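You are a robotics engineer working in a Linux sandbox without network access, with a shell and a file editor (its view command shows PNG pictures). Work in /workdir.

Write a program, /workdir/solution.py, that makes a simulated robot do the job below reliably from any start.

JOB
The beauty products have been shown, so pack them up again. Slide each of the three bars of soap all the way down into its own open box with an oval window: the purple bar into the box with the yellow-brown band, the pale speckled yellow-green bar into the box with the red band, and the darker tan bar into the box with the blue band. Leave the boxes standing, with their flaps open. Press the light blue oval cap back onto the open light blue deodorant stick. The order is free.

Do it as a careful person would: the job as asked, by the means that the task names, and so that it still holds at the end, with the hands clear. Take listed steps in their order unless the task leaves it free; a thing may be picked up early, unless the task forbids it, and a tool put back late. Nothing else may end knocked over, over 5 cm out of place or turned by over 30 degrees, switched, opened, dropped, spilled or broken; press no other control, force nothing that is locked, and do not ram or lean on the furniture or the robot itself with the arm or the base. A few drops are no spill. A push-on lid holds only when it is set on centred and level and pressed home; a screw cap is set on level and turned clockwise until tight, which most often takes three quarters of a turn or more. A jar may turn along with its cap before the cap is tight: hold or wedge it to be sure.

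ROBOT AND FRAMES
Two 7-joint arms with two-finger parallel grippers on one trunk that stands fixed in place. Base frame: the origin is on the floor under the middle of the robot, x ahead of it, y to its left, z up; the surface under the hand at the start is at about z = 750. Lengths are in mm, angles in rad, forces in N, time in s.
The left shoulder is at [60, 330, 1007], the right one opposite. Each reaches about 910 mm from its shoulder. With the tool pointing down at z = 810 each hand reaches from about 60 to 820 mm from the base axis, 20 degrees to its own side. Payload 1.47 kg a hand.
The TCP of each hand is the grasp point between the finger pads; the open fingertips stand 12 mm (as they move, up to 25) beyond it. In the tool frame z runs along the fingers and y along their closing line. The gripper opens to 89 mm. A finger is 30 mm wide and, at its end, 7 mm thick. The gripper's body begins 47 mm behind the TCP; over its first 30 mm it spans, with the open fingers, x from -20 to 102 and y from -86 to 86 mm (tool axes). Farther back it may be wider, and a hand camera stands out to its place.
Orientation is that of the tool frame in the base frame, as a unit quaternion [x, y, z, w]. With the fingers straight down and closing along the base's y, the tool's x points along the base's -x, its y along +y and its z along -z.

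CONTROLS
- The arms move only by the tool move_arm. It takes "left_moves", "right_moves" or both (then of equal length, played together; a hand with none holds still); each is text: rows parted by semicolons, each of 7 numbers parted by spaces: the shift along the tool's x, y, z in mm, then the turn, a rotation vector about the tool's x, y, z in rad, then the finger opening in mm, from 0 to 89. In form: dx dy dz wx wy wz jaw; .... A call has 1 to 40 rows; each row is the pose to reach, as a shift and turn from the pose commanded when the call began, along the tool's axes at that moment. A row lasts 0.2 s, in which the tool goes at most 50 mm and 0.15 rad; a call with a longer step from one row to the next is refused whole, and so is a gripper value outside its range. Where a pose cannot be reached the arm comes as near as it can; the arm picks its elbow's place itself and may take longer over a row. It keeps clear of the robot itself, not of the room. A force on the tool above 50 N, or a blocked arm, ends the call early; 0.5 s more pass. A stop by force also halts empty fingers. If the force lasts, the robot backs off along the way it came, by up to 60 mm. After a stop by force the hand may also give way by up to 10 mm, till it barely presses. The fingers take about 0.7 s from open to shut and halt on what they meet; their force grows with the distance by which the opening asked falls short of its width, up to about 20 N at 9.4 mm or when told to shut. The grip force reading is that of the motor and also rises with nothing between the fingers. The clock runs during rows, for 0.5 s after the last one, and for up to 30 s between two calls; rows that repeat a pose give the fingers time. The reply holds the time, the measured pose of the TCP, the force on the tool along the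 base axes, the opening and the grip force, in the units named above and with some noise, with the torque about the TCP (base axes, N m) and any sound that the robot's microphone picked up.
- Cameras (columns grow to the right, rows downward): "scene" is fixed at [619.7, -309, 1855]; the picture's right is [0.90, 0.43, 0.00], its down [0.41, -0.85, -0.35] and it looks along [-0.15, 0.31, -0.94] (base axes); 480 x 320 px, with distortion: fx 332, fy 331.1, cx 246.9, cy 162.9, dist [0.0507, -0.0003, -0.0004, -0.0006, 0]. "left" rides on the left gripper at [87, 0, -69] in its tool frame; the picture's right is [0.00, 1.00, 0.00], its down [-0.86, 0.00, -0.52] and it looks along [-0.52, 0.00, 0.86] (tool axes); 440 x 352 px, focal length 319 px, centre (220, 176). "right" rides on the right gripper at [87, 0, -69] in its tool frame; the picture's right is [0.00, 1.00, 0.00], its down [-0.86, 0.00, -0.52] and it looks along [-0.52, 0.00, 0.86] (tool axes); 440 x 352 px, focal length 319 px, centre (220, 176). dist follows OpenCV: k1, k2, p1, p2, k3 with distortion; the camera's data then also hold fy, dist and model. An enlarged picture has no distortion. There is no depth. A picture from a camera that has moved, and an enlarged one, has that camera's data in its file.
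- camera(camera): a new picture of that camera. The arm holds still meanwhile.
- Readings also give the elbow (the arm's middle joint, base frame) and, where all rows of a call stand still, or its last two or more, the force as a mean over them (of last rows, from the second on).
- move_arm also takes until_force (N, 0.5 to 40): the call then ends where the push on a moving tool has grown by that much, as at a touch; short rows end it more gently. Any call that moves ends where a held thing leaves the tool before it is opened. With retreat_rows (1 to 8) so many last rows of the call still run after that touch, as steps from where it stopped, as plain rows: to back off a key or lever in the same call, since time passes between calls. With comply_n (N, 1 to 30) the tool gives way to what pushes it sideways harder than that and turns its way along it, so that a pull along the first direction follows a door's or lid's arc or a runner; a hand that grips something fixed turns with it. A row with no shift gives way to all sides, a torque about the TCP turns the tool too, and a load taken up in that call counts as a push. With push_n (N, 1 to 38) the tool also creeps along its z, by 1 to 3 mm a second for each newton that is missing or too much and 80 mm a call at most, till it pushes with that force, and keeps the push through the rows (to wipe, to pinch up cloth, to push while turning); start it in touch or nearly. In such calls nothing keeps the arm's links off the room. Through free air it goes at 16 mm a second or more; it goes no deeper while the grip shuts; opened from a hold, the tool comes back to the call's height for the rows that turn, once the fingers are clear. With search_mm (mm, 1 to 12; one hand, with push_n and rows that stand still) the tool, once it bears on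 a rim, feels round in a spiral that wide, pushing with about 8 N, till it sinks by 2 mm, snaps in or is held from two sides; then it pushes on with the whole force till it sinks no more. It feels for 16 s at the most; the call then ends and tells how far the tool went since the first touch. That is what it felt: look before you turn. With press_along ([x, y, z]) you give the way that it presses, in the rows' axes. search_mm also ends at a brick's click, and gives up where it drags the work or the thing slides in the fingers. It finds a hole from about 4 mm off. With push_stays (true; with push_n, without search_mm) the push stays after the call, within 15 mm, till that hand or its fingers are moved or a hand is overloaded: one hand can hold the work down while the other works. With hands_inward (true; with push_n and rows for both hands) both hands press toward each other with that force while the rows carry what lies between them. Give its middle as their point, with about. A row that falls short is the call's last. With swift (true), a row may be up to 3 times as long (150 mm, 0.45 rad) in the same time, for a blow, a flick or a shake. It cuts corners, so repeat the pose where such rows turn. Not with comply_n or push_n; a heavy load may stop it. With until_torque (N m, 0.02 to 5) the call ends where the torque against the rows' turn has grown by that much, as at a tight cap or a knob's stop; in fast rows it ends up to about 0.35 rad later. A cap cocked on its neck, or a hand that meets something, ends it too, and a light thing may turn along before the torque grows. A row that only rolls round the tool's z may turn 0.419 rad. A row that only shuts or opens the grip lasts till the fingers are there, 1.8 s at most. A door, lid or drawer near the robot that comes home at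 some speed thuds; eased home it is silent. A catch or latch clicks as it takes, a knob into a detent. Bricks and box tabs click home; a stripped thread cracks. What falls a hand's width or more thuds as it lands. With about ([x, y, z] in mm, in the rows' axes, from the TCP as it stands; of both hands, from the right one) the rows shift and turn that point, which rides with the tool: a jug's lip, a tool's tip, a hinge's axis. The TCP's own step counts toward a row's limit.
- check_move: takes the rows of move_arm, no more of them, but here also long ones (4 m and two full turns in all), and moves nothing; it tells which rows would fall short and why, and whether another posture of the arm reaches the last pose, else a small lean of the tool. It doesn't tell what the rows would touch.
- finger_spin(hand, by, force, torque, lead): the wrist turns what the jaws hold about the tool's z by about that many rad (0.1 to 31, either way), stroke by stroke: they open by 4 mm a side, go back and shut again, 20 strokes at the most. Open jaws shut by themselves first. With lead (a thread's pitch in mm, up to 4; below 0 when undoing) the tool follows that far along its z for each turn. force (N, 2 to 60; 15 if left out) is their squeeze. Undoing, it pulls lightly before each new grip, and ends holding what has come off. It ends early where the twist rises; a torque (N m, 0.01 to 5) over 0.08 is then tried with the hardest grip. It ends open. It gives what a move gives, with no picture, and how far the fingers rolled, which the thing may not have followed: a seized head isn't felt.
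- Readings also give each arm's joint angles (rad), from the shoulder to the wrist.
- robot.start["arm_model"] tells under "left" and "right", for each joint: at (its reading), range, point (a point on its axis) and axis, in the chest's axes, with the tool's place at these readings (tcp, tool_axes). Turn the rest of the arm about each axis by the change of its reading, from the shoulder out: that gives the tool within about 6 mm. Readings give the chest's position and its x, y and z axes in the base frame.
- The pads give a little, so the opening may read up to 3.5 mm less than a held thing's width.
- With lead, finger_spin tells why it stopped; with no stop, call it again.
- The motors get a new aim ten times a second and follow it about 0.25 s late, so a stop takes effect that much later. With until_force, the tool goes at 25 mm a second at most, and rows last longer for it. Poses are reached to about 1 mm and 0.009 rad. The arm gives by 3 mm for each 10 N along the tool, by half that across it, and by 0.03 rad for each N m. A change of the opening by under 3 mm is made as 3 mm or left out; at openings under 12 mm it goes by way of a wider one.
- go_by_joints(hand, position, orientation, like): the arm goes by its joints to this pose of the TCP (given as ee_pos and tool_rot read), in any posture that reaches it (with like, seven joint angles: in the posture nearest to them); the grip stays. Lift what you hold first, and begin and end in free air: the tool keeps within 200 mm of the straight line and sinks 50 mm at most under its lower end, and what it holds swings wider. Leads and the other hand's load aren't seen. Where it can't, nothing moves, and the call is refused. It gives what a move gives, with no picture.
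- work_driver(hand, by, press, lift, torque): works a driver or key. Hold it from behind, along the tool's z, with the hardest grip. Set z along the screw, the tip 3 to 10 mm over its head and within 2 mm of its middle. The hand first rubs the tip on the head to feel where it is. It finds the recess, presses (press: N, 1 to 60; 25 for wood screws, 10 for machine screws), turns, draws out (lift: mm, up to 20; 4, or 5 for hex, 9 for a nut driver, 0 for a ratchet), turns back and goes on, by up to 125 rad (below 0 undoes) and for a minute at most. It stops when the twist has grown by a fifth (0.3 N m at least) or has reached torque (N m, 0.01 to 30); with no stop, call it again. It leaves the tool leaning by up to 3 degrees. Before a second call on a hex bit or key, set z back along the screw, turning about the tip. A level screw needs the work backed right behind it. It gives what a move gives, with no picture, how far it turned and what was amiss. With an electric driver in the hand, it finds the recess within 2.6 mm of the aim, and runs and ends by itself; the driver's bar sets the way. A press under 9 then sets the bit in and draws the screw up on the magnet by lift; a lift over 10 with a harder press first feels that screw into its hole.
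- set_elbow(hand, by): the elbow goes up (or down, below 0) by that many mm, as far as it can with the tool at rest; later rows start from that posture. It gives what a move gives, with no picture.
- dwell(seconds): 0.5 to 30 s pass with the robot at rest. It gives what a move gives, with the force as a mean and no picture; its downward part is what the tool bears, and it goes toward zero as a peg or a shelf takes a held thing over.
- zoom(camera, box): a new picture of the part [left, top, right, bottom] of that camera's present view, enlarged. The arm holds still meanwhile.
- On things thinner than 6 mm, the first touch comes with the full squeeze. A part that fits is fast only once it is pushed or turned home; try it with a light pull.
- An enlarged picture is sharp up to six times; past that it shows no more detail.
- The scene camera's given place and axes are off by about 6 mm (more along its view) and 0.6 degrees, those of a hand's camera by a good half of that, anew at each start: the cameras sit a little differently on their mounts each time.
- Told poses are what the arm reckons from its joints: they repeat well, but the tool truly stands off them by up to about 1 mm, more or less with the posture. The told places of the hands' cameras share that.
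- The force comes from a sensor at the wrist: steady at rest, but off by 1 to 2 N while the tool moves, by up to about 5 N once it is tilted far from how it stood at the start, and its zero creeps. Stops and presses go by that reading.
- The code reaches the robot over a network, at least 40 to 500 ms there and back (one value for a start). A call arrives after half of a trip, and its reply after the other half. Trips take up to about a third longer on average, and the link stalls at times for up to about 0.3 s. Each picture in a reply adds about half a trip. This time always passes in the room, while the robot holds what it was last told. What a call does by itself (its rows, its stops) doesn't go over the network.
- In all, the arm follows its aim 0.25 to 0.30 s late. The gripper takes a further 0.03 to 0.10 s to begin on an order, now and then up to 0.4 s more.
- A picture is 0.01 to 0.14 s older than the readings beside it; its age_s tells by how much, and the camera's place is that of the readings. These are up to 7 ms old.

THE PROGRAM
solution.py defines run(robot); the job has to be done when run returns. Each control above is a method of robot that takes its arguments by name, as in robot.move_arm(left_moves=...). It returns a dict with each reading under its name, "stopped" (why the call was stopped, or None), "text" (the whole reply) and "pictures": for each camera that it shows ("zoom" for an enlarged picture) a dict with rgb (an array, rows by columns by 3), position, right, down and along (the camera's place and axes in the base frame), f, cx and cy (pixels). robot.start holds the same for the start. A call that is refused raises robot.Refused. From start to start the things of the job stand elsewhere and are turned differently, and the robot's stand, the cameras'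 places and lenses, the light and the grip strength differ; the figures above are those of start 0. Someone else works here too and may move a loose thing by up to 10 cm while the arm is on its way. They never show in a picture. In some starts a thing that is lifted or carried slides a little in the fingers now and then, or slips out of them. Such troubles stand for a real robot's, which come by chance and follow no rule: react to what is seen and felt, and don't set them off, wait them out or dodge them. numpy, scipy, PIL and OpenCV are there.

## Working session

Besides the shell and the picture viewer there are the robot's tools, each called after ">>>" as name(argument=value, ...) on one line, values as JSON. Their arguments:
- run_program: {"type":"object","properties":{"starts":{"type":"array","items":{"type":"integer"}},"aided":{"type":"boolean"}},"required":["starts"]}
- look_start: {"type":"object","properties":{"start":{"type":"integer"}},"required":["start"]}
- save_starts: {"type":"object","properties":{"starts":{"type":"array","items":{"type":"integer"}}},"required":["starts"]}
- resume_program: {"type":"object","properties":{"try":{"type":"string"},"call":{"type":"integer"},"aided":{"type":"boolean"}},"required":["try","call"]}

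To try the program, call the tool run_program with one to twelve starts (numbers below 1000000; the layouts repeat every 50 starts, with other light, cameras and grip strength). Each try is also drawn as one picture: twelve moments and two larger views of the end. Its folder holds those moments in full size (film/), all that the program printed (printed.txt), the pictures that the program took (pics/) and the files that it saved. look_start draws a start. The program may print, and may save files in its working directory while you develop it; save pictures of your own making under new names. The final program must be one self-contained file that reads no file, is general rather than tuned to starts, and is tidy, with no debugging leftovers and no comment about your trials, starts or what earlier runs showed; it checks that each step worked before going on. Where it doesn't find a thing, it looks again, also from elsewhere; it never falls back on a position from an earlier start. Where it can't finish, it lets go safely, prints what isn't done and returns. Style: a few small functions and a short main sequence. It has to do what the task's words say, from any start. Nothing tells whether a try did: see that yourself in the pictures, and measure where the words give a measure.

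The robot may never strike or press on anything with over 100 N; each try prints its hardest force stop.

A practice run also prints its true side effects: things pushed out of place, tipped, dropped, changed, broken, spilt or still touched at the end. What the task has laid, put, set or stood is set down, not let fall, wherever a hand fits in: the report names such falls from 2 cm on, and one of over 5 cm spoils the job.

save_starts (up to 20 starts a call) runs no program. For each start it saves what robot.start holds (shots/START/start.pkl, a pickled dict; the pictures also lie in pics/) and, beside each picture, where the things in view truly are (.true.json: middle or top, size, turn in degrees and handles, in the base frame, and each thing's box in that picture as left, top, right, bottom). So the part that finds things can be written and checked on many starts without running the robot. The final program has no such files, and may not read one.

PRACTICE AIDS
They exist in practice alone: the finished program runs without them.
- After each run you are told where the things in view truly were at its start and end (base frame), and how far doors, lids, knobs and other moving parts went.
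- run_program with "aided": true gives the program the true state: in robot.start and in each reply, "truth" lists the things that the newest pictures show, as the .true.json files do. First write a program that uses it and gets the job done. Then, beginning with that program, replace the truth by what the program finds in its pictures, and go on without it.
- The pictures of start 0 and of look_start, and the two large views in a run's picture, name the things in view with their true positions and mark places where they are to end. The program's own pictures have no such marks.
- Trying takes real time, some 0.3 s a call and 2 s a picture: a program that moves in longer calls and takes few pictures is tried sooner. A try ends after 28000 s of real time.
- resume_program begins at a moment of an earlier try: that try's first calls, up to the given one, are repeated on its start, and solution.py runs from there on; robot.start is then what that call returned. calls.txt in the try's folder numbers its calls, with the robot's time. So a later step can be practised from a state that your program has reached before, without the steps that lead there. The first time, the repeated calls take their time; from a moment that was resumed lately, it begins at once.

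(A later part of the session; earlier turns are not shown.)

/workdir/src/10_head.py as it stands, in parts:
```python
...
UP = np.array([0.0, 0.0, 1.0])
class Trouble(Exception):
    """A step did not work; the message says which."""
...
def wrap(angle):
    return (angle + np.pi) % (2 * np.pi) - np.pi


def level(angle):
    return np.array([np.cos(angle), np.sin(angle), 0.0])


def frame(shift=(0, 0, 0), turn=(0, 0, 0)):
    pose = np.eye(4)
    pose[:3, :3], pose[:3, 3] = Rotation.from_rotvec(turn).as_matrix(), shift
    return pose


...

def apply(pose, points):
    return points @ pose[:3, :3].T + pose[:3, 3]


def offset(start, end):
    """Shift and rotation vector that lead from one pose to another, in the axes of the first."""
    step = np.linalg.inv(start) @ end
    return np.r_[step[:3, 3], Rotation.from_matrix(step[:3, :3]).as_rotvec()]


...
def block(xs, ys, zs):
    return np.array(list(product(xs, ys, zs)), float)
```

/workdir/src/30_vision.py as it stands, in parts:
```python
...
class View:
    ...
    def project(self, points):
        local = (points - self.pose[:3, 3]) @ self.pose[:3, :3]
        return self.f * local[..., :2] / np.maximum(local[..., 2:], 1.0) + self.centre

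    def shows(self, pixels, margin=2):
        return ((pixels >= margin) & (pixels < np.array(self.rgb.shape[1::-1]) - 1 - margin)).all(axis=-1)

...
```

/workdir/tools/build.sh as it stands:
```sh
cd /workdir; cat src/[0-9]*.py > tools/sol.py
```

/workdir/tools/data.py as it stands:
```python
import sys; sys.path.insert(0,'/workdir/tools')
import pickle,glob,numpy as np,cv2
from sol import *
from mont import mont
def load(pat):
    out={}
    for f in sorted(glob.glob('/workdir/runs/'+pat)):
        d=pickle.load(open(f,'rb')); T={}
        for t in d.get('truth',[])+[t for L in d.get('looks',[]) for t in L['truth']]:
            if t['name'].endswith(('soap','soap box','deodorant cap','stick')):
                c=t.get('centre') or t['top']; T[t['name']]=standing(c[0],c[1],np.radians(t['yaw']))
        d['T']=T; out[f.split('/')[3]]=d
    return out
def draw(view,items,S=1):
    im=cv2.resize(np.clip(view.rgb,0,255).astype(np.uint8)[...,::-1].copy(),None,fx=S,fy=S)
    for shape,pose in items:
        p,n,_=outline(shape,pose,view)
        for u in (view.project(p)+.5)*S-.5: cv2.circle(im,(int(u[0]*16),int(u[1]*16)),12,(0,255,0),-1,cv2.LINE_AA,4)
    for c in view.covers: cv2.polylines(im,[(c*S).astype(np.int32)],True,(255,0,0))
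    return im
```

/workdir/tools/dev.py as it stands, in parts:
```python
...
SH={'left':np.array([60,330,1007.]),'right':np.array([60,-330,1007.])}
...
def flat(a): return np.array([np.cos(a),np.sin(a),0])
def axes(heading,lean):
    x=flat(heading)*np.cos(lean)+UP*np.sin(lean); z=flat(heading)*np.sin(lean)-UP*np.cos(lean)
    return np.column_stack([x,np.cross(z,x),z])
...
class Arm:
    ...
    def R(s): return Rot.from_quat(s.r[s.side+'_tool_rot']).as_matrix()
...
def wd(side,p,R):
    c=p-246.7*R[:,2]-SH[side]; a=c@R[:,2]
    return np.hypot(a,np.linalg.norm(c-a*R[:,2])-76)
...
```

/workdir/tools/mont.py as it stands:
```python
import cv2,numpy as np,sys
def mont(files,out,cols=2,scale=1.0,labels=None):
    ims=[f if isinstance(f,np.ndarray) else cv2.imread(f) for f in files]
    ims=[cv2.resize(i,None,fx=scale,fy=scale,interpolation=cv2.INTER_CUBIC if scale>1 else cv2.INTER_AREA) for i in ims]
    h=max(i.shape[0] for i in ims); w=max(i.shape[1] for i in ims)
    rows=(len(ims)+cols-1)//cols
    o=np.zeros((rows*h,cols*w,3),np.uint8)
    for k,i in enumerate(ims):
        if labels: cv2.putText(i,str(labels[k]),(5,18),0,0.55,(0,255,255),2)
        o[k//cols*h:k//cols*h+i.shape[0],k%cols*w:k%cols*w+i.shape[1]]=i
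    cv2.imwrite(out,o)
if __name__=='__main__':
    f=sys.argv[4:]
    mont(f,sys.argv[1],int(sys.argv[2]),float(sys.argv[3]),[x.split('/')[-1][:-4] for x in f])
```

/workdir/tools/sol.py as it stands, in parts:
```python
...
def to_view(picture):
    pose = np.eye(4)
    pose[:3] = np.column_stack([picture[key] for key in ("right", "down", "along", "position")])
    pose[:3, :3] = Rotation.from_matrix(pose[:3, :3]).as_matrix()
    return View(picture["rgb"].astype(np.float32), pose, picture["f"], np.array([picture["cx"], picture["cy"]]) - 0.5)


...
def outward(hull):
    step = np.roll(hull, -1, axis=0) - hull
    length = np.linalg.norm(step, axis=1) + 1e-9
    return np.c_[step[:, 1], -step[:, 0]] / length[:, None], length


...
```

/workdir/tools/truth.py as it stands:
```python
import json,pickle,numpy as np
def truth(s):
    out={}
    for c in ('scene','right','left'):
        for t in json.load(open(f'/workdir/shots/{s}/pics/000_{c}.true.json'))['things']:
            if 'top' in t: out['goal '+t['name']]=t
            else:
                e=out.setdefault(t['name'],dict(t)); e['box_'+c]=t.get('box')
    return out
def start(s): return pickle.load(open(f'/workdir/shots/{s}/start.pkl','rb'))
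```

View /workdir/view/a.png

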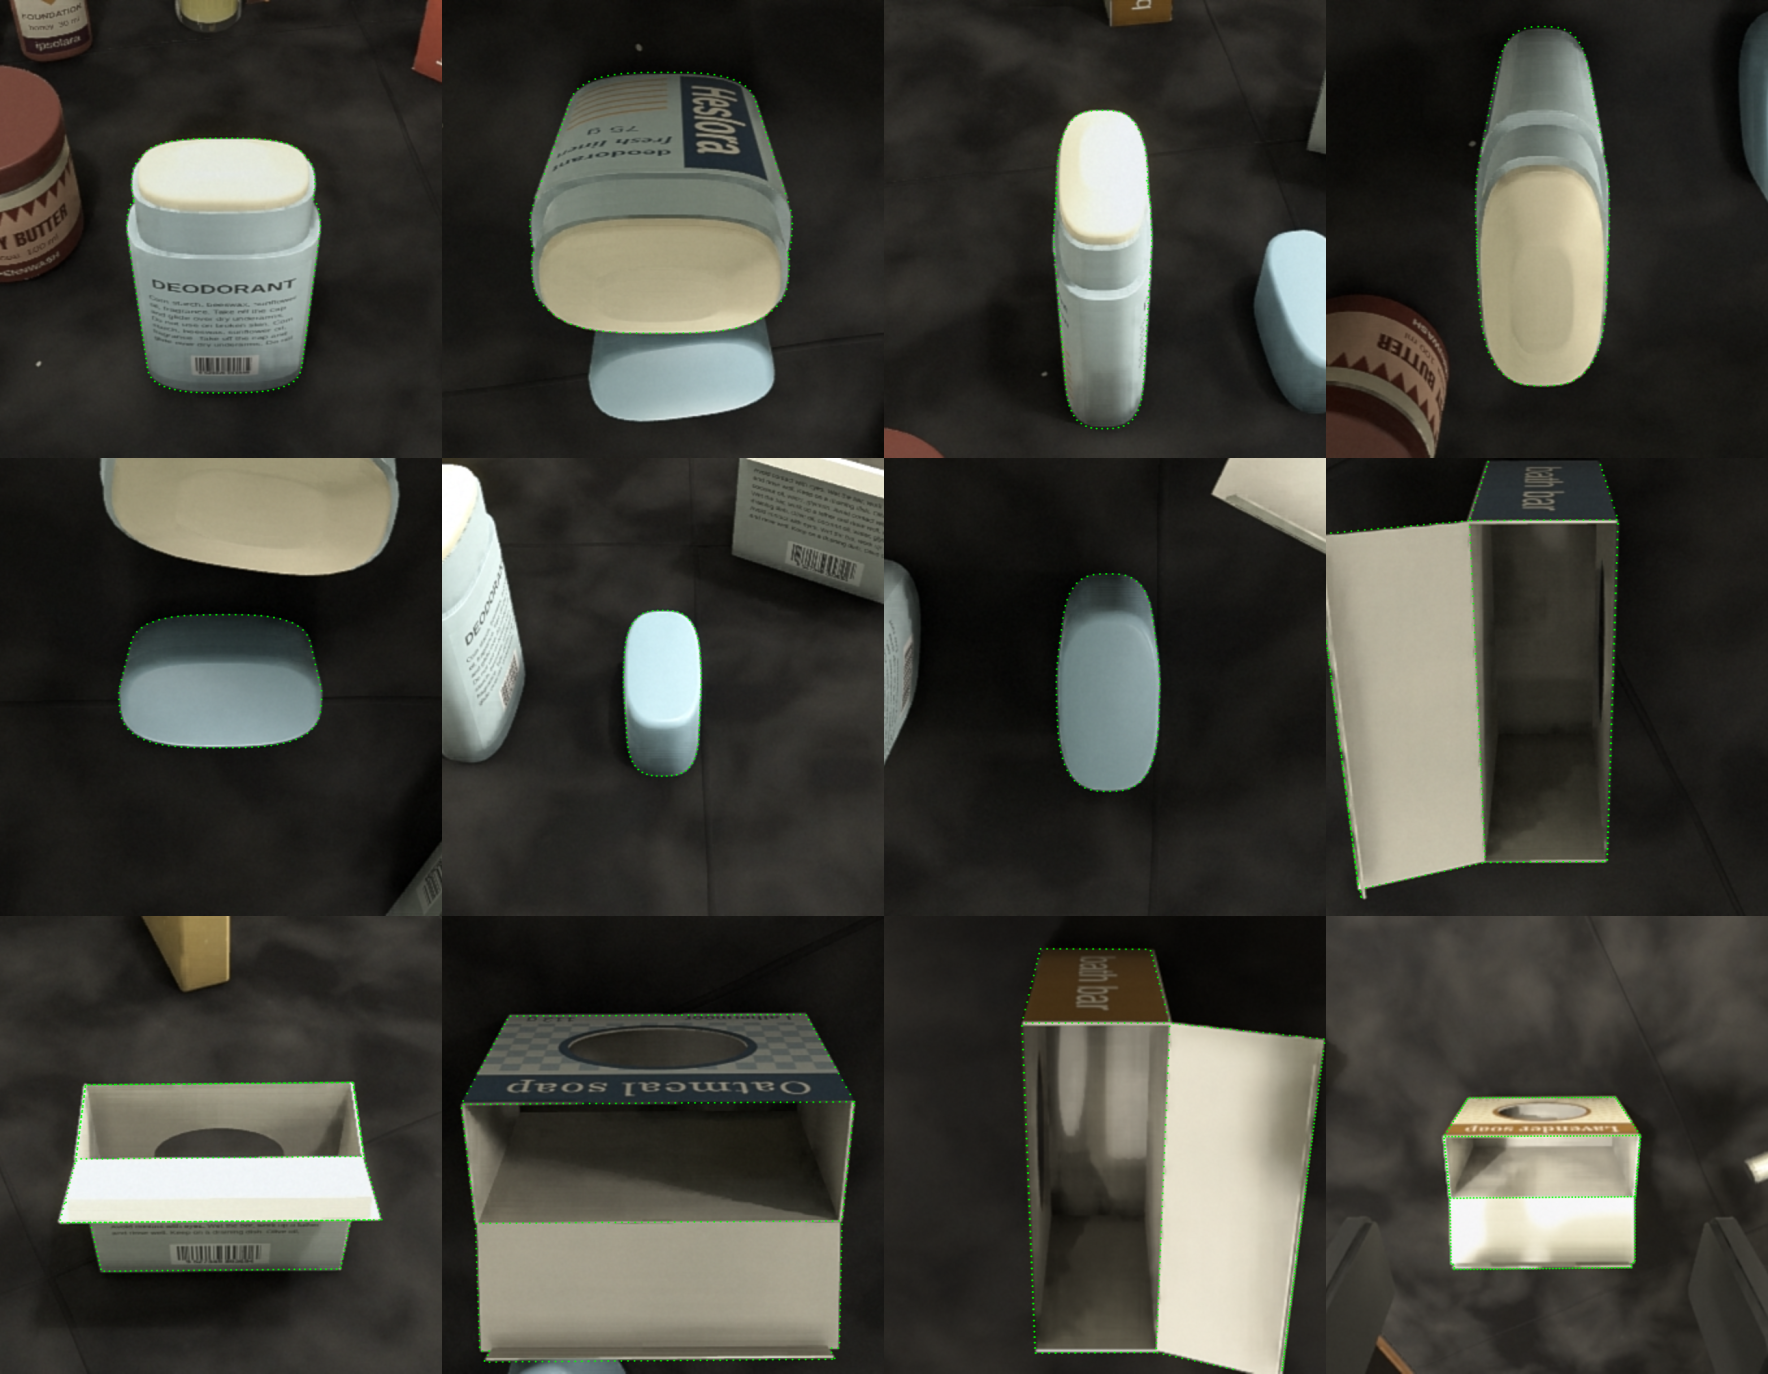

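```bash
cd /workdir
cat > /tmp/c.py <<'E'
import sys; sys.path.insert(0,'/workdir/tools')
from data import *
from truth import *
from dev import axes,SH,flat,wd
fs=[]
for s in range(50):
    st=start(s)
    for c in ('left','right'):
        p=st['pictures'][c]; R=Rotation.from_quat(st[c+'_tool_rot']).as_matrix()
        fs.append([p['f'],p['cx'],p['cy'],*p['rgb'].shape[:2],*(R.T@(np.array(p['position'])-st[c+'_ee_pos'])),*(R.T@p['along']),*st[c+'_ee_pos'],*st['chest position']])
fs=np.array(fs); np.set_printoptions(precision=2,suppress=True,linewidth=160); print(fs.min(0),'\n',fs.max(0)); print(p.keys(), st.keys())
def cam(side,d,r,z,lean):
    h=np.radians(d)*(1 if side=='left' else -1); R=axes(h,np.radians(lean)); p=SH[side]+r*flat(h); p[2]=z
    P=np.eye(4); P[:3,:3]=R@np.array([[0,1,0],[-.86,0,-.52],[-.52,0,.86]]).T; P[:3,3]=p+R@[87,0,-69]
    print(side,d,r,round(wd(side,p,R)),end='; ')
    return View(np.zeros((352,440,3)),P,335,np.array([220,176]))
V=[cam(s,d,r,z,l) for s in SH for d,r,z,l in ((-35,430,1130,15),(-25,680,1130,45),(5,680,1130,45),(12,420,1130,20))]
cnt=[];bad=[]
for s in range(50):
    for n,t in truth(s).items():
        if n.endswith(('soap','soap box','deodorant cap','deodorant stick')) and 'centre' in t:
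            c=np.array(t['centre']); pts=c+block((-40,40),(-40,40),(-25,25))
            k=sum(v.shows(v.project(pts)).all() for v in V); cnt.append(k)
            if k<2: bad.append((s,n,c[:2].tolist(),int(k)))
print(np.bincount(cnt)); print(bad)
E
python /tmp/c.py
```

```text
[ 318.8   220.    176.    352.    440.     85.82   -0.77  -70.1    -0.52   -0.      0.85  359.7  -329.3   987.7    -0.2    -0.1  1006.8 ] 
 [ 318.8   220.    176.    352.    440.     87.6     1.04  -67.2    -0.51    0.      0.86  602.6   528.2  1096.7     0.2     0.3  1007.3 ]
dict_keys(['position', 'right', 'down', 'along', 'f', 'cx', 'cy', 'age_s', 'rgb']) dict_keys(['stopped', 'text', 'clock', 'left_ee_pos', 'left_tool_rot', 'left_contact_force', 'left_moment', 'left_gripper_width', 'left_grasp_force', 'left_joint angles', 'left_elbow', 'right_ee_pos', 'right_tool_rot', 'right_contact_force', 'right_moment', 'right_gripper_width', 'right_grasp_force', 'right_joint angles', 'right_elbow', 'chest position', 'chest axes', 'pictures', 'arm_model'])
left -35 430 450; left -25 680 513; left 5 680 513; left 12 420 422; right -35 430 450; right -25 680 513; right 5 680 513; right 12 420 422; [ 21 127 167   9]
[(0, 'lavender soap box', [468.0, -132.0], 1), (0, 'oatmeal soap box', [614.0, -137.0], 1), (1, 'lavender soap', [449.0, -115.0], 1), (1, 'mint soap', [386.0, -421.0], 1), (1, 'deodorant cap', [470.0, 140.0], 1), (1, 'mint soap box', [557.0, -122.0], 0), (2, 'oatmeal soap', [470.0, -91.0], 1), (2, 'deodorant cap', [520.0, 190.0], 1), (2, 'oatmeal soap box', [526.0, 90.0], 1), (3, 'lavender soap', [499.0, -138.0], 1), (3, 'deodorant cap', [570.0, 140.0], 1), (3, 'mint soap box', [558.0, -38.0], 0), (3, 'oatmeal soap box', [584.0, -215.0], 0), (4, 'lavender soap', [449.0, -109.0], 1), (4, 'mint soap',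 [267.0, -217.0], 1), (4, 'deodorant cap', [520.0, 190.0], 1), (5, 'deodorant stick', [909.0, 237.0], 1), (5, 'oatmeal soap box', [540.0, -127.0], 1), (5, 'lavender soap box', [448.0, 72.0], 1), (6, 'oatmeal soap box', [528.0, -72.0], 0), (6, 'deodorant cap', [520.0, 190.0], 1), (7, 'lavender soap', [271.0, -140.0], 1), (7, 'deodorant cap', [520.0, 190.0], 1), (7, 'mint soap box', [499.0, -99.0], 1), (7, 'oatmeal soap box', [609.0, -114.0], 1), (8, 'lavender soap box', [430.0, -117.0], 1), (9, 'mint soap', [448.0, -414.0], 1), (9, 'oatmeal soap', [445.0, 167.0], 1), (9, 'deodorant stick', [643.0, 144.0], 1), (9, 'deodorant cap', [520.0, 190.0], 1), (10, 'deodorant cap', [570.0, 190.0], 1), (10, 'mint soap box', [615.0, -190.0], 0), (11, 'lavender soap', [423.0, 78.0], 1), (11, 'deodorant cap', [570.0, 190.0], 1), (11, 'oatmeal soap box', [520.0, 39.0], 0), (11, 'lavender soap box', [622.0, 56.0], 1), (12, 'lavender soap', [473.0, 87.0], 1), (12, 'mint soap box', [516.0, -125.0], 1), (12, 'deodorant cap', [520.0, 190.0], 1), (13, 'mint soap box', [526.0, -97.0], 1), (13, 'deodorant cap', [520.0, 140.0], 1), (13, 'oatmeal soap box', [489.0, 11.0], 0), (13, 'lavender soap box', [664.0, -120.0], 1), (14, 'oatmeal soap', [489.0, 341.0], 1), (14, 'deodorant stick', [583.0, 191.0], 1), (14, 'mint soap box', [516.0, -105.0], 1), (14, 'deodorant cap', [520.0, 190.0], 1), (14, 'oatmeal soap box', [465.0, 50.0], 1), (15, 'mint soap', [252.0, -147.0], 1), (15, 'lavender soap box', [598.0, -127.0], 1), (16, 'lavender soap', [411.0, -91.0], 1), (16, 'oatmeal soap', [431.0, 132.0], 1), (16, 'oatmeal soap box', [492.0, -100.0], 1), (17, 'lavender soap', [260.0, -249.0], 1), (17, 'deodorant stick', [620.0, 140.0], 1), (17, 'mint soap box', [462.0, 32.0], 1), (18, 'lavender soap', [411.0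, -132.0], 1), (18, 'oatmeal soap box', [486.0, 104.0], 1), (18, 'deodorant cap', [570.0, 240.0], 1), (18, 'lavender soap box', [539.0, -46.0], 0), (19, 'mint soap', [248.0, -117.0], 1), (19, 'deodorant stick', [647.0, 97.0], 1), (19, 'lavender soap box', [438.0, -49.0], 1), (20, 'lavender soap', [845.0, 457.0], 1), (20, 'mint soap', [834.0, 602.0], 1), (20, 'deodorant stick', [237.0, 218.0], 1), (21, 'lavender soap', [285.0, -134.0], 1), (21, 'mint soap', [472.0, -155.0], 1), (21, 'oatmeal soap', [383.0, 134.0], 1), (21, 'deodorant cap', [520.0, 140.0], 1), (21, 'lavender soap box', [520.0, 48.0], 0), (21, 'mint soap box', [673.0, -169.0], 1), (22, 'lavender soap', [286.0, 181.0], 1), (22, 'deodorant stick', [593.0, 63.0], 1), (22, 'lavender soap box', [638.0, 206.0], 0), (23, 'deodorant stick', [628.0, 111.0], 1), (24, 'mint soap box', [470.0, -174.0], 1), (24, 'deodorant cap', [570.0, 190.0], 1), (24, 'oatmeal soap box', [648.0, 88.0], 1), (25, 'deodorant stick', [665.0, 172.0], 1), (25, 'mint soap box', [577.0, -127.0], 1), (25, 'lavender soap box', [504.0, 74.0], 1), (26, 'lavender soap', [455.0, 51.0], 1), (26, 'deodorant stick', [672.0, 209.0], 0), (26, 'deodorant cap', [570.0, 240.0], 1), (26, 'mint soap box', [615.0, -62.0], 1), (27, 'deodorant stick', [925.0, 231.0], 1), (27, 'deodorant cap', [570.0, 190.0], 1), (27, 'lavender soap box', [570.0, -204.0], 1), (27, 'oatmeal soap box', [631.0, 92.0], 1), (28, 'lavender soap', [434.0, 134.0], 1), (28, 'oatmeal soap', [496.0, -118.0], 1), (28, 'deodorant stick', [599.0, 125.0], 1), (28, 'deodorant cap', [520.0, 190.0], 1), (28, 'mint soap box', [360.0, -140.0], 1), (28, 'lavender soap box', [481.0, 26.0], 1), (29, 'mint soap box', [585.0, -104.0], 1), (31, 'deodorant cap', [520.0, 140.0], 1), (31, 'lavender soap box',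 [537.0, -18.0], 0), (31, 'oatmeal soap box', [629.0, 76.0], 1), (32, 'mint soap', [418.0, -430.0], 1), (32, 'deodorant stick', [593.0, 184.0], 0), (32, 'lavender soap box', [542.0, -53.0], 0), (32, 'oatmeal soap box', [440.0, 99.0], 1), (32, 'deodorant cap', [520.0, 190.0], 1), (33, 'deodorant cap', [470.0, 140.0], 1), (33, 'lavender soap box', [538.0, -3.0], 0), (33, 'oatmeal soap box', [658.0, 104.0], 1), (34, 'lavender soap', [829.0, 356.0], 1), (34, 'mint soap', [920.0, 531.0], 1), (34, 'deodorant stick', [228.0, 245.0], 1), (35, 'mint soap', [799.0, 337.0], 1), (35, 'deodorant stick', [247.0, 219.0], 1), (36, 'lavender soap', [280.0, -193.0], 1), (36, 'deodorant stick', [594.0, 193.0], 0), (36, 'lavender soap box', [438.0, 105.0], 1), (38, 'mint soap', [445.0, -75.0], 1), (38, 'oatmeal soap box', [578.0, -72.0], 0), (39, 'mint soap', [480.0, -407.0], 1), (39, 'deodorant cap', [520.0, 190.0], 1), (39, 'mint soap box', [576.0, -170.0], 1), (40, 'oatmeal soap box', [567.0, 236.0], 1), (40, 'lavender soap box', [518.0, 95.0], 1), (41, 'lavender soap box', [462.0, -134.0], 1), (41, 'mint soap box', [480.0, 61.0], 1), (42, 'lavender soap', [217.0, -193.0], 1), (42, 'deodorant cap', [470.0, 140.0], 1), (42, 'oatmeal soap box', [602.0, 88.0], 1), (43, 'oatmeal soap', [240.0, 213.0], 1), (43, 'deodorant stick', [939.0, 351.0], 1), (45, 'mint soap', [418.0, -158.0], 1), (45, 'oatmeal soap', [540.0, 149.0], 1), (45, 'mint soap box', [472.0, -38.0], 1), (45, 'oatmeal soap box', [455.0, 67.0], 1), (45, 'deodorant cap', [570.0, 240.0], 1), (45, 'lavender soap box', [609.0, 23.0], 1), (46, 'mint soap', [433.0, -443.0], 1), (46, 'lavender soap box', [491.0, -67.0], 1), (46, 'oatmeal soap box', [597.0, 25.0], 0), (46, 'deodorant cap', [570.0, 140.0], 1), (48, 'mint soap', [524.0, -107.0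], 1), (48, 'deodorant cap', [570.0, 240.0], 1), (48, 'mint soap box', [562.0, 91.0], 0), (48, 'lavender soap box', [636.0, 224.0], 0), (49, 'lavender soap box', [409.0, 90.0], 1), (49, 'deodorant cap', [520.0, 190.0], 1), (49, 'oatmeal soap box', [610.0, 159.0], 1), (49, 'mint soap box', [584.0, 30.0], 0)]
```

```bash
cd /workdir && cat > /tmp/c.py <<'E'
import sys; sys.path.insert(0,'/workdir/tools')
from data import *
from truth import *
from dev import axes,SH,flat,wd
np.set_printoptions(precision=2,suppress=True,linewidth=160)
d=load('008_start118/survey.pkl')['008_start118']
print(np.array([[*(L['R'].T@(L['view']['position']-L['p'])),*(100*L['R'].T@L['view']['along'])] for L in d['looks'] if L['side']=='left']))
def cam(side,d,r,lean,z=1220):
    h=np.radians(d)*(1 if side=='left' else -1); R=axes(h,np.radians(lean)); p=SH[side]+r*flat(h); p[2]=z
    P=np.eye(4); P[:3,:3]=R@np.array([[0,1,0],[-.86,0,-.52],[-.52,0,.86]]).T; P[:3,3]=p+R@[87,0,-69]
    return View(np.zeros((352,440,3),np.uint8),P,319,np.array([220,176])),wd(side,p,R)
C=np.array([t['centre'] for s in range(50) for n,t in truth(s).items() if n.endswith(('soap','soap box','deodorant cap','deodorant stick')) and 'centre' in t])
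G=block(np.arange(210,960,50),np.arange(-600,660,50),[790]); G=G[np.minimum(np.hypot(G[:,0]-60,G[:,1]-330),np.hypot(G[:,0]-60,G[:,1]+330))<900]
def cover(S,C):
    pts=C[:,None]+block((-35,35),(-35,35),(-25,25)); k=0
    for s in SH:
        for a in S:
            v,w=cam(s,*a); u=v.project(pts); k=k+(v.shows(u)&((u[...,1]<250)|(abs(u[...,0]-220)<140))).all(1)
    return k
for S in ([(-40,450,20),(-40,600,40),(0,650,45),(0,450,20)],[(-45,450,25),(-25,650,45),(5,650,40),(5,430,20)],[(-45,450,25),(-15,650,45),(10,450,25)],[(-45,450,25),(-25,650,45),(10,650,45),(0,430,20)]):
    print([round(cam('left',*a)[1]) for a in S],np.bincount(cover(S,C)),np.bincount(cover(S,G)))
E
python /tmp/c.py
```

```text
[[ 86.69  -0.61 -68.72 -51.81  -0.02  85.53]
 [ 86.94   0.26 -68.5  -51.61  -0.19  85.65]
 [ 86.71   0.1  -68.12 -51.97  -0.07  85.43]
 [ 87.09   0.25 -68.56 -51.78  -0.28  85.54]
 [ 85.82  -0.58 -67.69 -52.02   0.31  85.4 ]
 [ 86.57   0.07 -68.93 -51.71  -0.34  85.59]
 [ 87.27  -0.47 -68.35 -51.87  -0.12  85.49]
 [ 86.59  -0.58 -68.22 -51.93   0.28  85.46]]
[512, 521, 538, 512] [  0  25  72 146  67  14] [ 37 131 119  72  27   2]
[490, 538, 559, 501] [  0  30 131 144  19] [ 12 168 113  85  10]
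[490, 538, 490] [  4  38 206  75   1] [ 76 156 131  24   1]
[490, 538, 538, 501] [  0  30 117 151  24   2] [ 22 162 121  70  11   2]
```

```bash
cd /workdir && cat > src/20_shapes.py <<'E'
# ---------------------------------------------------------------- the things

@dataclass(eq=False)
class Shape:
    kind: str
    size: tuple    # length, thickness and height as it stands
    layers: list   # convex parts as corner points; a layer hides those after it

    @property
    def parts(self):
        return [part for layer in self.layers for part in layer]


def ovals(*sections):
    """A stack of rounded ovals, each given as length, thickness and height."""
    ring = np.array([level(a)[:2] for a in np.arange(48) * np.pi / 24])
    ring /= np.linalg.norm(ring, 3, axis=1, keepdims=True)
    return np.vstack([np.c_[ring * (length / 2, thick / 2), np.full(48, z)] for length, thick, z in sections])


def soap_shape(length, thick=25.0, height=55.8, radius=2.5):
    ball = np.delete(block(*[(-1, 0, 1)] * 3), 13, axis=0)
    ball *= radius / np.linalg.norm(ball, axis=1, keepdims=True)
    core = block(*[(radius - side / 2, side / 2 - radius) for side in (length, thick, height)])
    corners = np.vstack([corner + ball[(ball * corner >= 0).all(axis=1)] for corner in core])
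    return Shape("soap", (length, thick, height), [[corners + UP * height / 2]])


def box_shape(length, thick=30.9, height=66.7):
    """An open box; its flap stands out on the +y side and ends in a tab that points up."""
    ends, sides = np.array([-length / 2, length / 2]), (-thick / 2, thick / 2)
    fold = block(ends, [thick / 2 + 30], [height + 10.3])
    flap = np.vstack([block(ends, [thick / 2], [height]), fold])
    tab = np.vstack([fold, fold + (0, -2.3, 6.7)]) * (1 - 5 / length, 1, 1)
    rim, body = block(ends, sides, [height]), block(ends, sides, (0, height))
    return Shape("box", (length, thick, height), [[flap, tab], [rim], [body]])


CAP = Shape("cap", (56.3, 28.6, 33.0), [[ovals((56.3, 28.6, 0), (56.3, 28.6, 30.8), (55, 27.3, 32.3), (52, 24.2, 33))]])
STICK = Shape("stick", (56.0, 28.1, 104.0), [[ovals((56, 28.1, 0), (56, 28.1, 78.9)),
                                             ovals((50, 25, 78.9), (50, 25, 96.5), (45.2, 22.6, 100.3), (25, 10, 104))]])


E
cat > src/40_arm.py <<'E'


# ---------------------------------------------------------------- an arm

OPEN = 89.0
MOUNT = frame((87, 0, -69), (0, -0.545, 0)) @ frame(turn=UP * np.pi / 2)   # the camera in the tool frame
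FOCAL, PICTURE = 319.0, np.array([440, 352])


def tool_pose(position, heading, lean):
    """Fingers down, then leant toward the heading, which is the side that the camera is on."""
    return frame(position, UP * heading) @ frame(turn=(0, -lean, 0)) @ frame(turn=(np.pi, 0, 0))


def heading_of(tool):
    return np.arctan2(tool[..., 0, 1], -tool[..., 1, 1])


def fingertip(jaw):
    """How far the fingers reach beyond the TCP: they swing on links of 55 mm."""
    return np.sqrt(55 ** 2 - (jaw / 2 - 9) ** 2) - 30


def fingers(jaw):
    """The two fingers as convex parts in the tool frame."""
    end = fingertip(jaw)
    finger = np.vstack([block((-15, 15), (0, 7), [end]), block((-15, 15), (0, 12), [end - 42])]) + (0, jaw / 2, 0)
    return [finger, finger * (1, -1, 1)]


class Arm:
    def __init__(self, robot, side):
        self.robot, self.side, self.sign = robot, side, 1 if side == "left" else -1
        self.shoulder = np.array(robot.start["chest position"]) + (60, 330 * self.sign, 0)
        self.reply, self.jaw = robot.start, OPEN
        self.aim = self.pose
        self.camera_error = None

    def read(self, name):
        return self.reply[f"{self.side}_{name}"]

    @property
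    def pose(self):
        return frame(self.read("ee_pos"), Rotation.from_quat(self.read("tool_rot")).as_rotvec())

    def bearing(self, tool):
        return np.arctan2(tool[..., 1, 3] - self.shoulder[1], tool[..., 0, 3] - self.shoulder[0])

    def twist(self, tool):
        return wrap(heading_of(tool) - self.bearing(tool))

    def outpost(self, bearing, distance, lean, z=1220):
        """A pose high over the table; the bearing counts outward."""
        x, y, _ = self.shoulder + distance * level(bearing * self.sign)
        return tool_pose((x, y, z), bearing * self.sign, lean)

    def steps(self, goals, stride):
        """Poses a row apart along the goals; the hand turns the way that keeps the wrist off its limit."""
        start, joint = self.aim, self.read("joint angles")[6] * self.sign
        twist = joint + wrap(self.twist(start) - joint)
        for goal in goals:
            swing = self.twist(goal) - twist + wrap(self.bearing(goal) - self.bearing(start))
            shift, tilt = goal[:3, 3] - start[:3, 3], offset(frame(turn=UP * swing) @ start, goal)[3:]
            count = int(max(np.linalg.norm(shift) / stride, np.hypot(swing, np.linalg.norm(tilt)) / 0.13)) + 1
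            for t in np.arange(1, count + 1) / count:
                pose = frame(turn=UP * swing * t) @ start @ frame(turn=tilt * t)
                pose[:3, 3] = start[:3, 3] + shift * t
                yield pose
            start, twist = goal, self.twist(goal)

    def play(self, poses, **options):
        rows = ";".join(" ".join(f"{v:.4f}" for v in (*offset(self.aim, pose), self.jaw)) for pose in poses)
        self.reply = self.robot.move_arm(**{f"{self.side}_moves": rows}, **options)
        error = offset(poses[-1], self.pose)
        astray = self.reply["stopped"] or np.linalg.norm(error[:3]) > 6
        self.aim = self.pose if astray else poses[-1] @ frame(0.3 * error[:3], 0.3 * error[3:])
        return not astray

    def move(self, *goals, stride=46.0, **options):
        """Go through the goals; tells whether the tool got to the last one."""
        poses = list(self.steps(goals, stride))
        return all(self.play(poses[i:i + 40], **options) for i in range(0, len(poses), 40))

    def travel(self, goal, height):
        """Go up to that height at least, across, and down to the goal."""
        height = max(height, goal[2, 3])
        corners = [raised(pose, max(height, self.aim[2, 3]) - pose[2, 3]) for pose in (self.aim, goal)]
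        if not self.move(*corners, goal):
            raise Trouble(f"the {self.side} arm did not get where it was sent")

    def grip(self, jaw):
        self.jaw = jaw
        self.play([self.aim])
        return self.read("gripper_width")

    def look(self, box=None):
        """A picture from the hand's camera, or that part of it enlarged."""
        if box is None:
            self.reply = self.robot.camera(camera=self.side)
        else:
            self.reply = self.robot.zoom(camera=self.side, box=[int(v) for v in box])
        view = to_view(self.reply["pictures"][self.side if box is None else "zoom"])
        if self.camera_error is not None:
            view.pose = view.pose @ self.camera_error
        return view
E
cat >> src/10_head.py <<'E'
E
python - <<'E'
s=open('/workdir/src/10_head.py').read()
s=s.replace('''def apply(pose''','''def raised(pose, by):
    return frame(UP * by) @ pose


def apply(pose''')
open('/workdir/src/10_head.py','w').write(s)
E
sh tools/build.sh; cat > solution.py <<'E'
import sys; sys.path.insert(0,'/workdir/tools')
from sol import *
import pickle
def run(robot):
    arms=[Arm(robot,s) for s in ('left','right')]
    out={'views':[],'truth':list(robot.start['truth'])}
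    for a in arms[::-1][:1]: a.travel(a.outpost(0.1,430,0.35),1200)
    for a in arms:
        for b,r,l in ((-0.8,450,0.45),(-0.45,700,0.7),(0.15,700,0.7),(0.1,430,0.35)):
            g=a.outpost(b,r,l); a.travel(g,1200); e=offset(g,a.pose); v=a.look()
            out['views'].append((a.side,a.pose,a.reply['pictures'][a.side],a.read('joint angles'),e,offset(a.pose@MOUNT,v.pose))); out['truth']+=a.reply['truth']
    pickle.dump(out,open('sweep.pkl','wb'))
E
```

```text
(no output)
```

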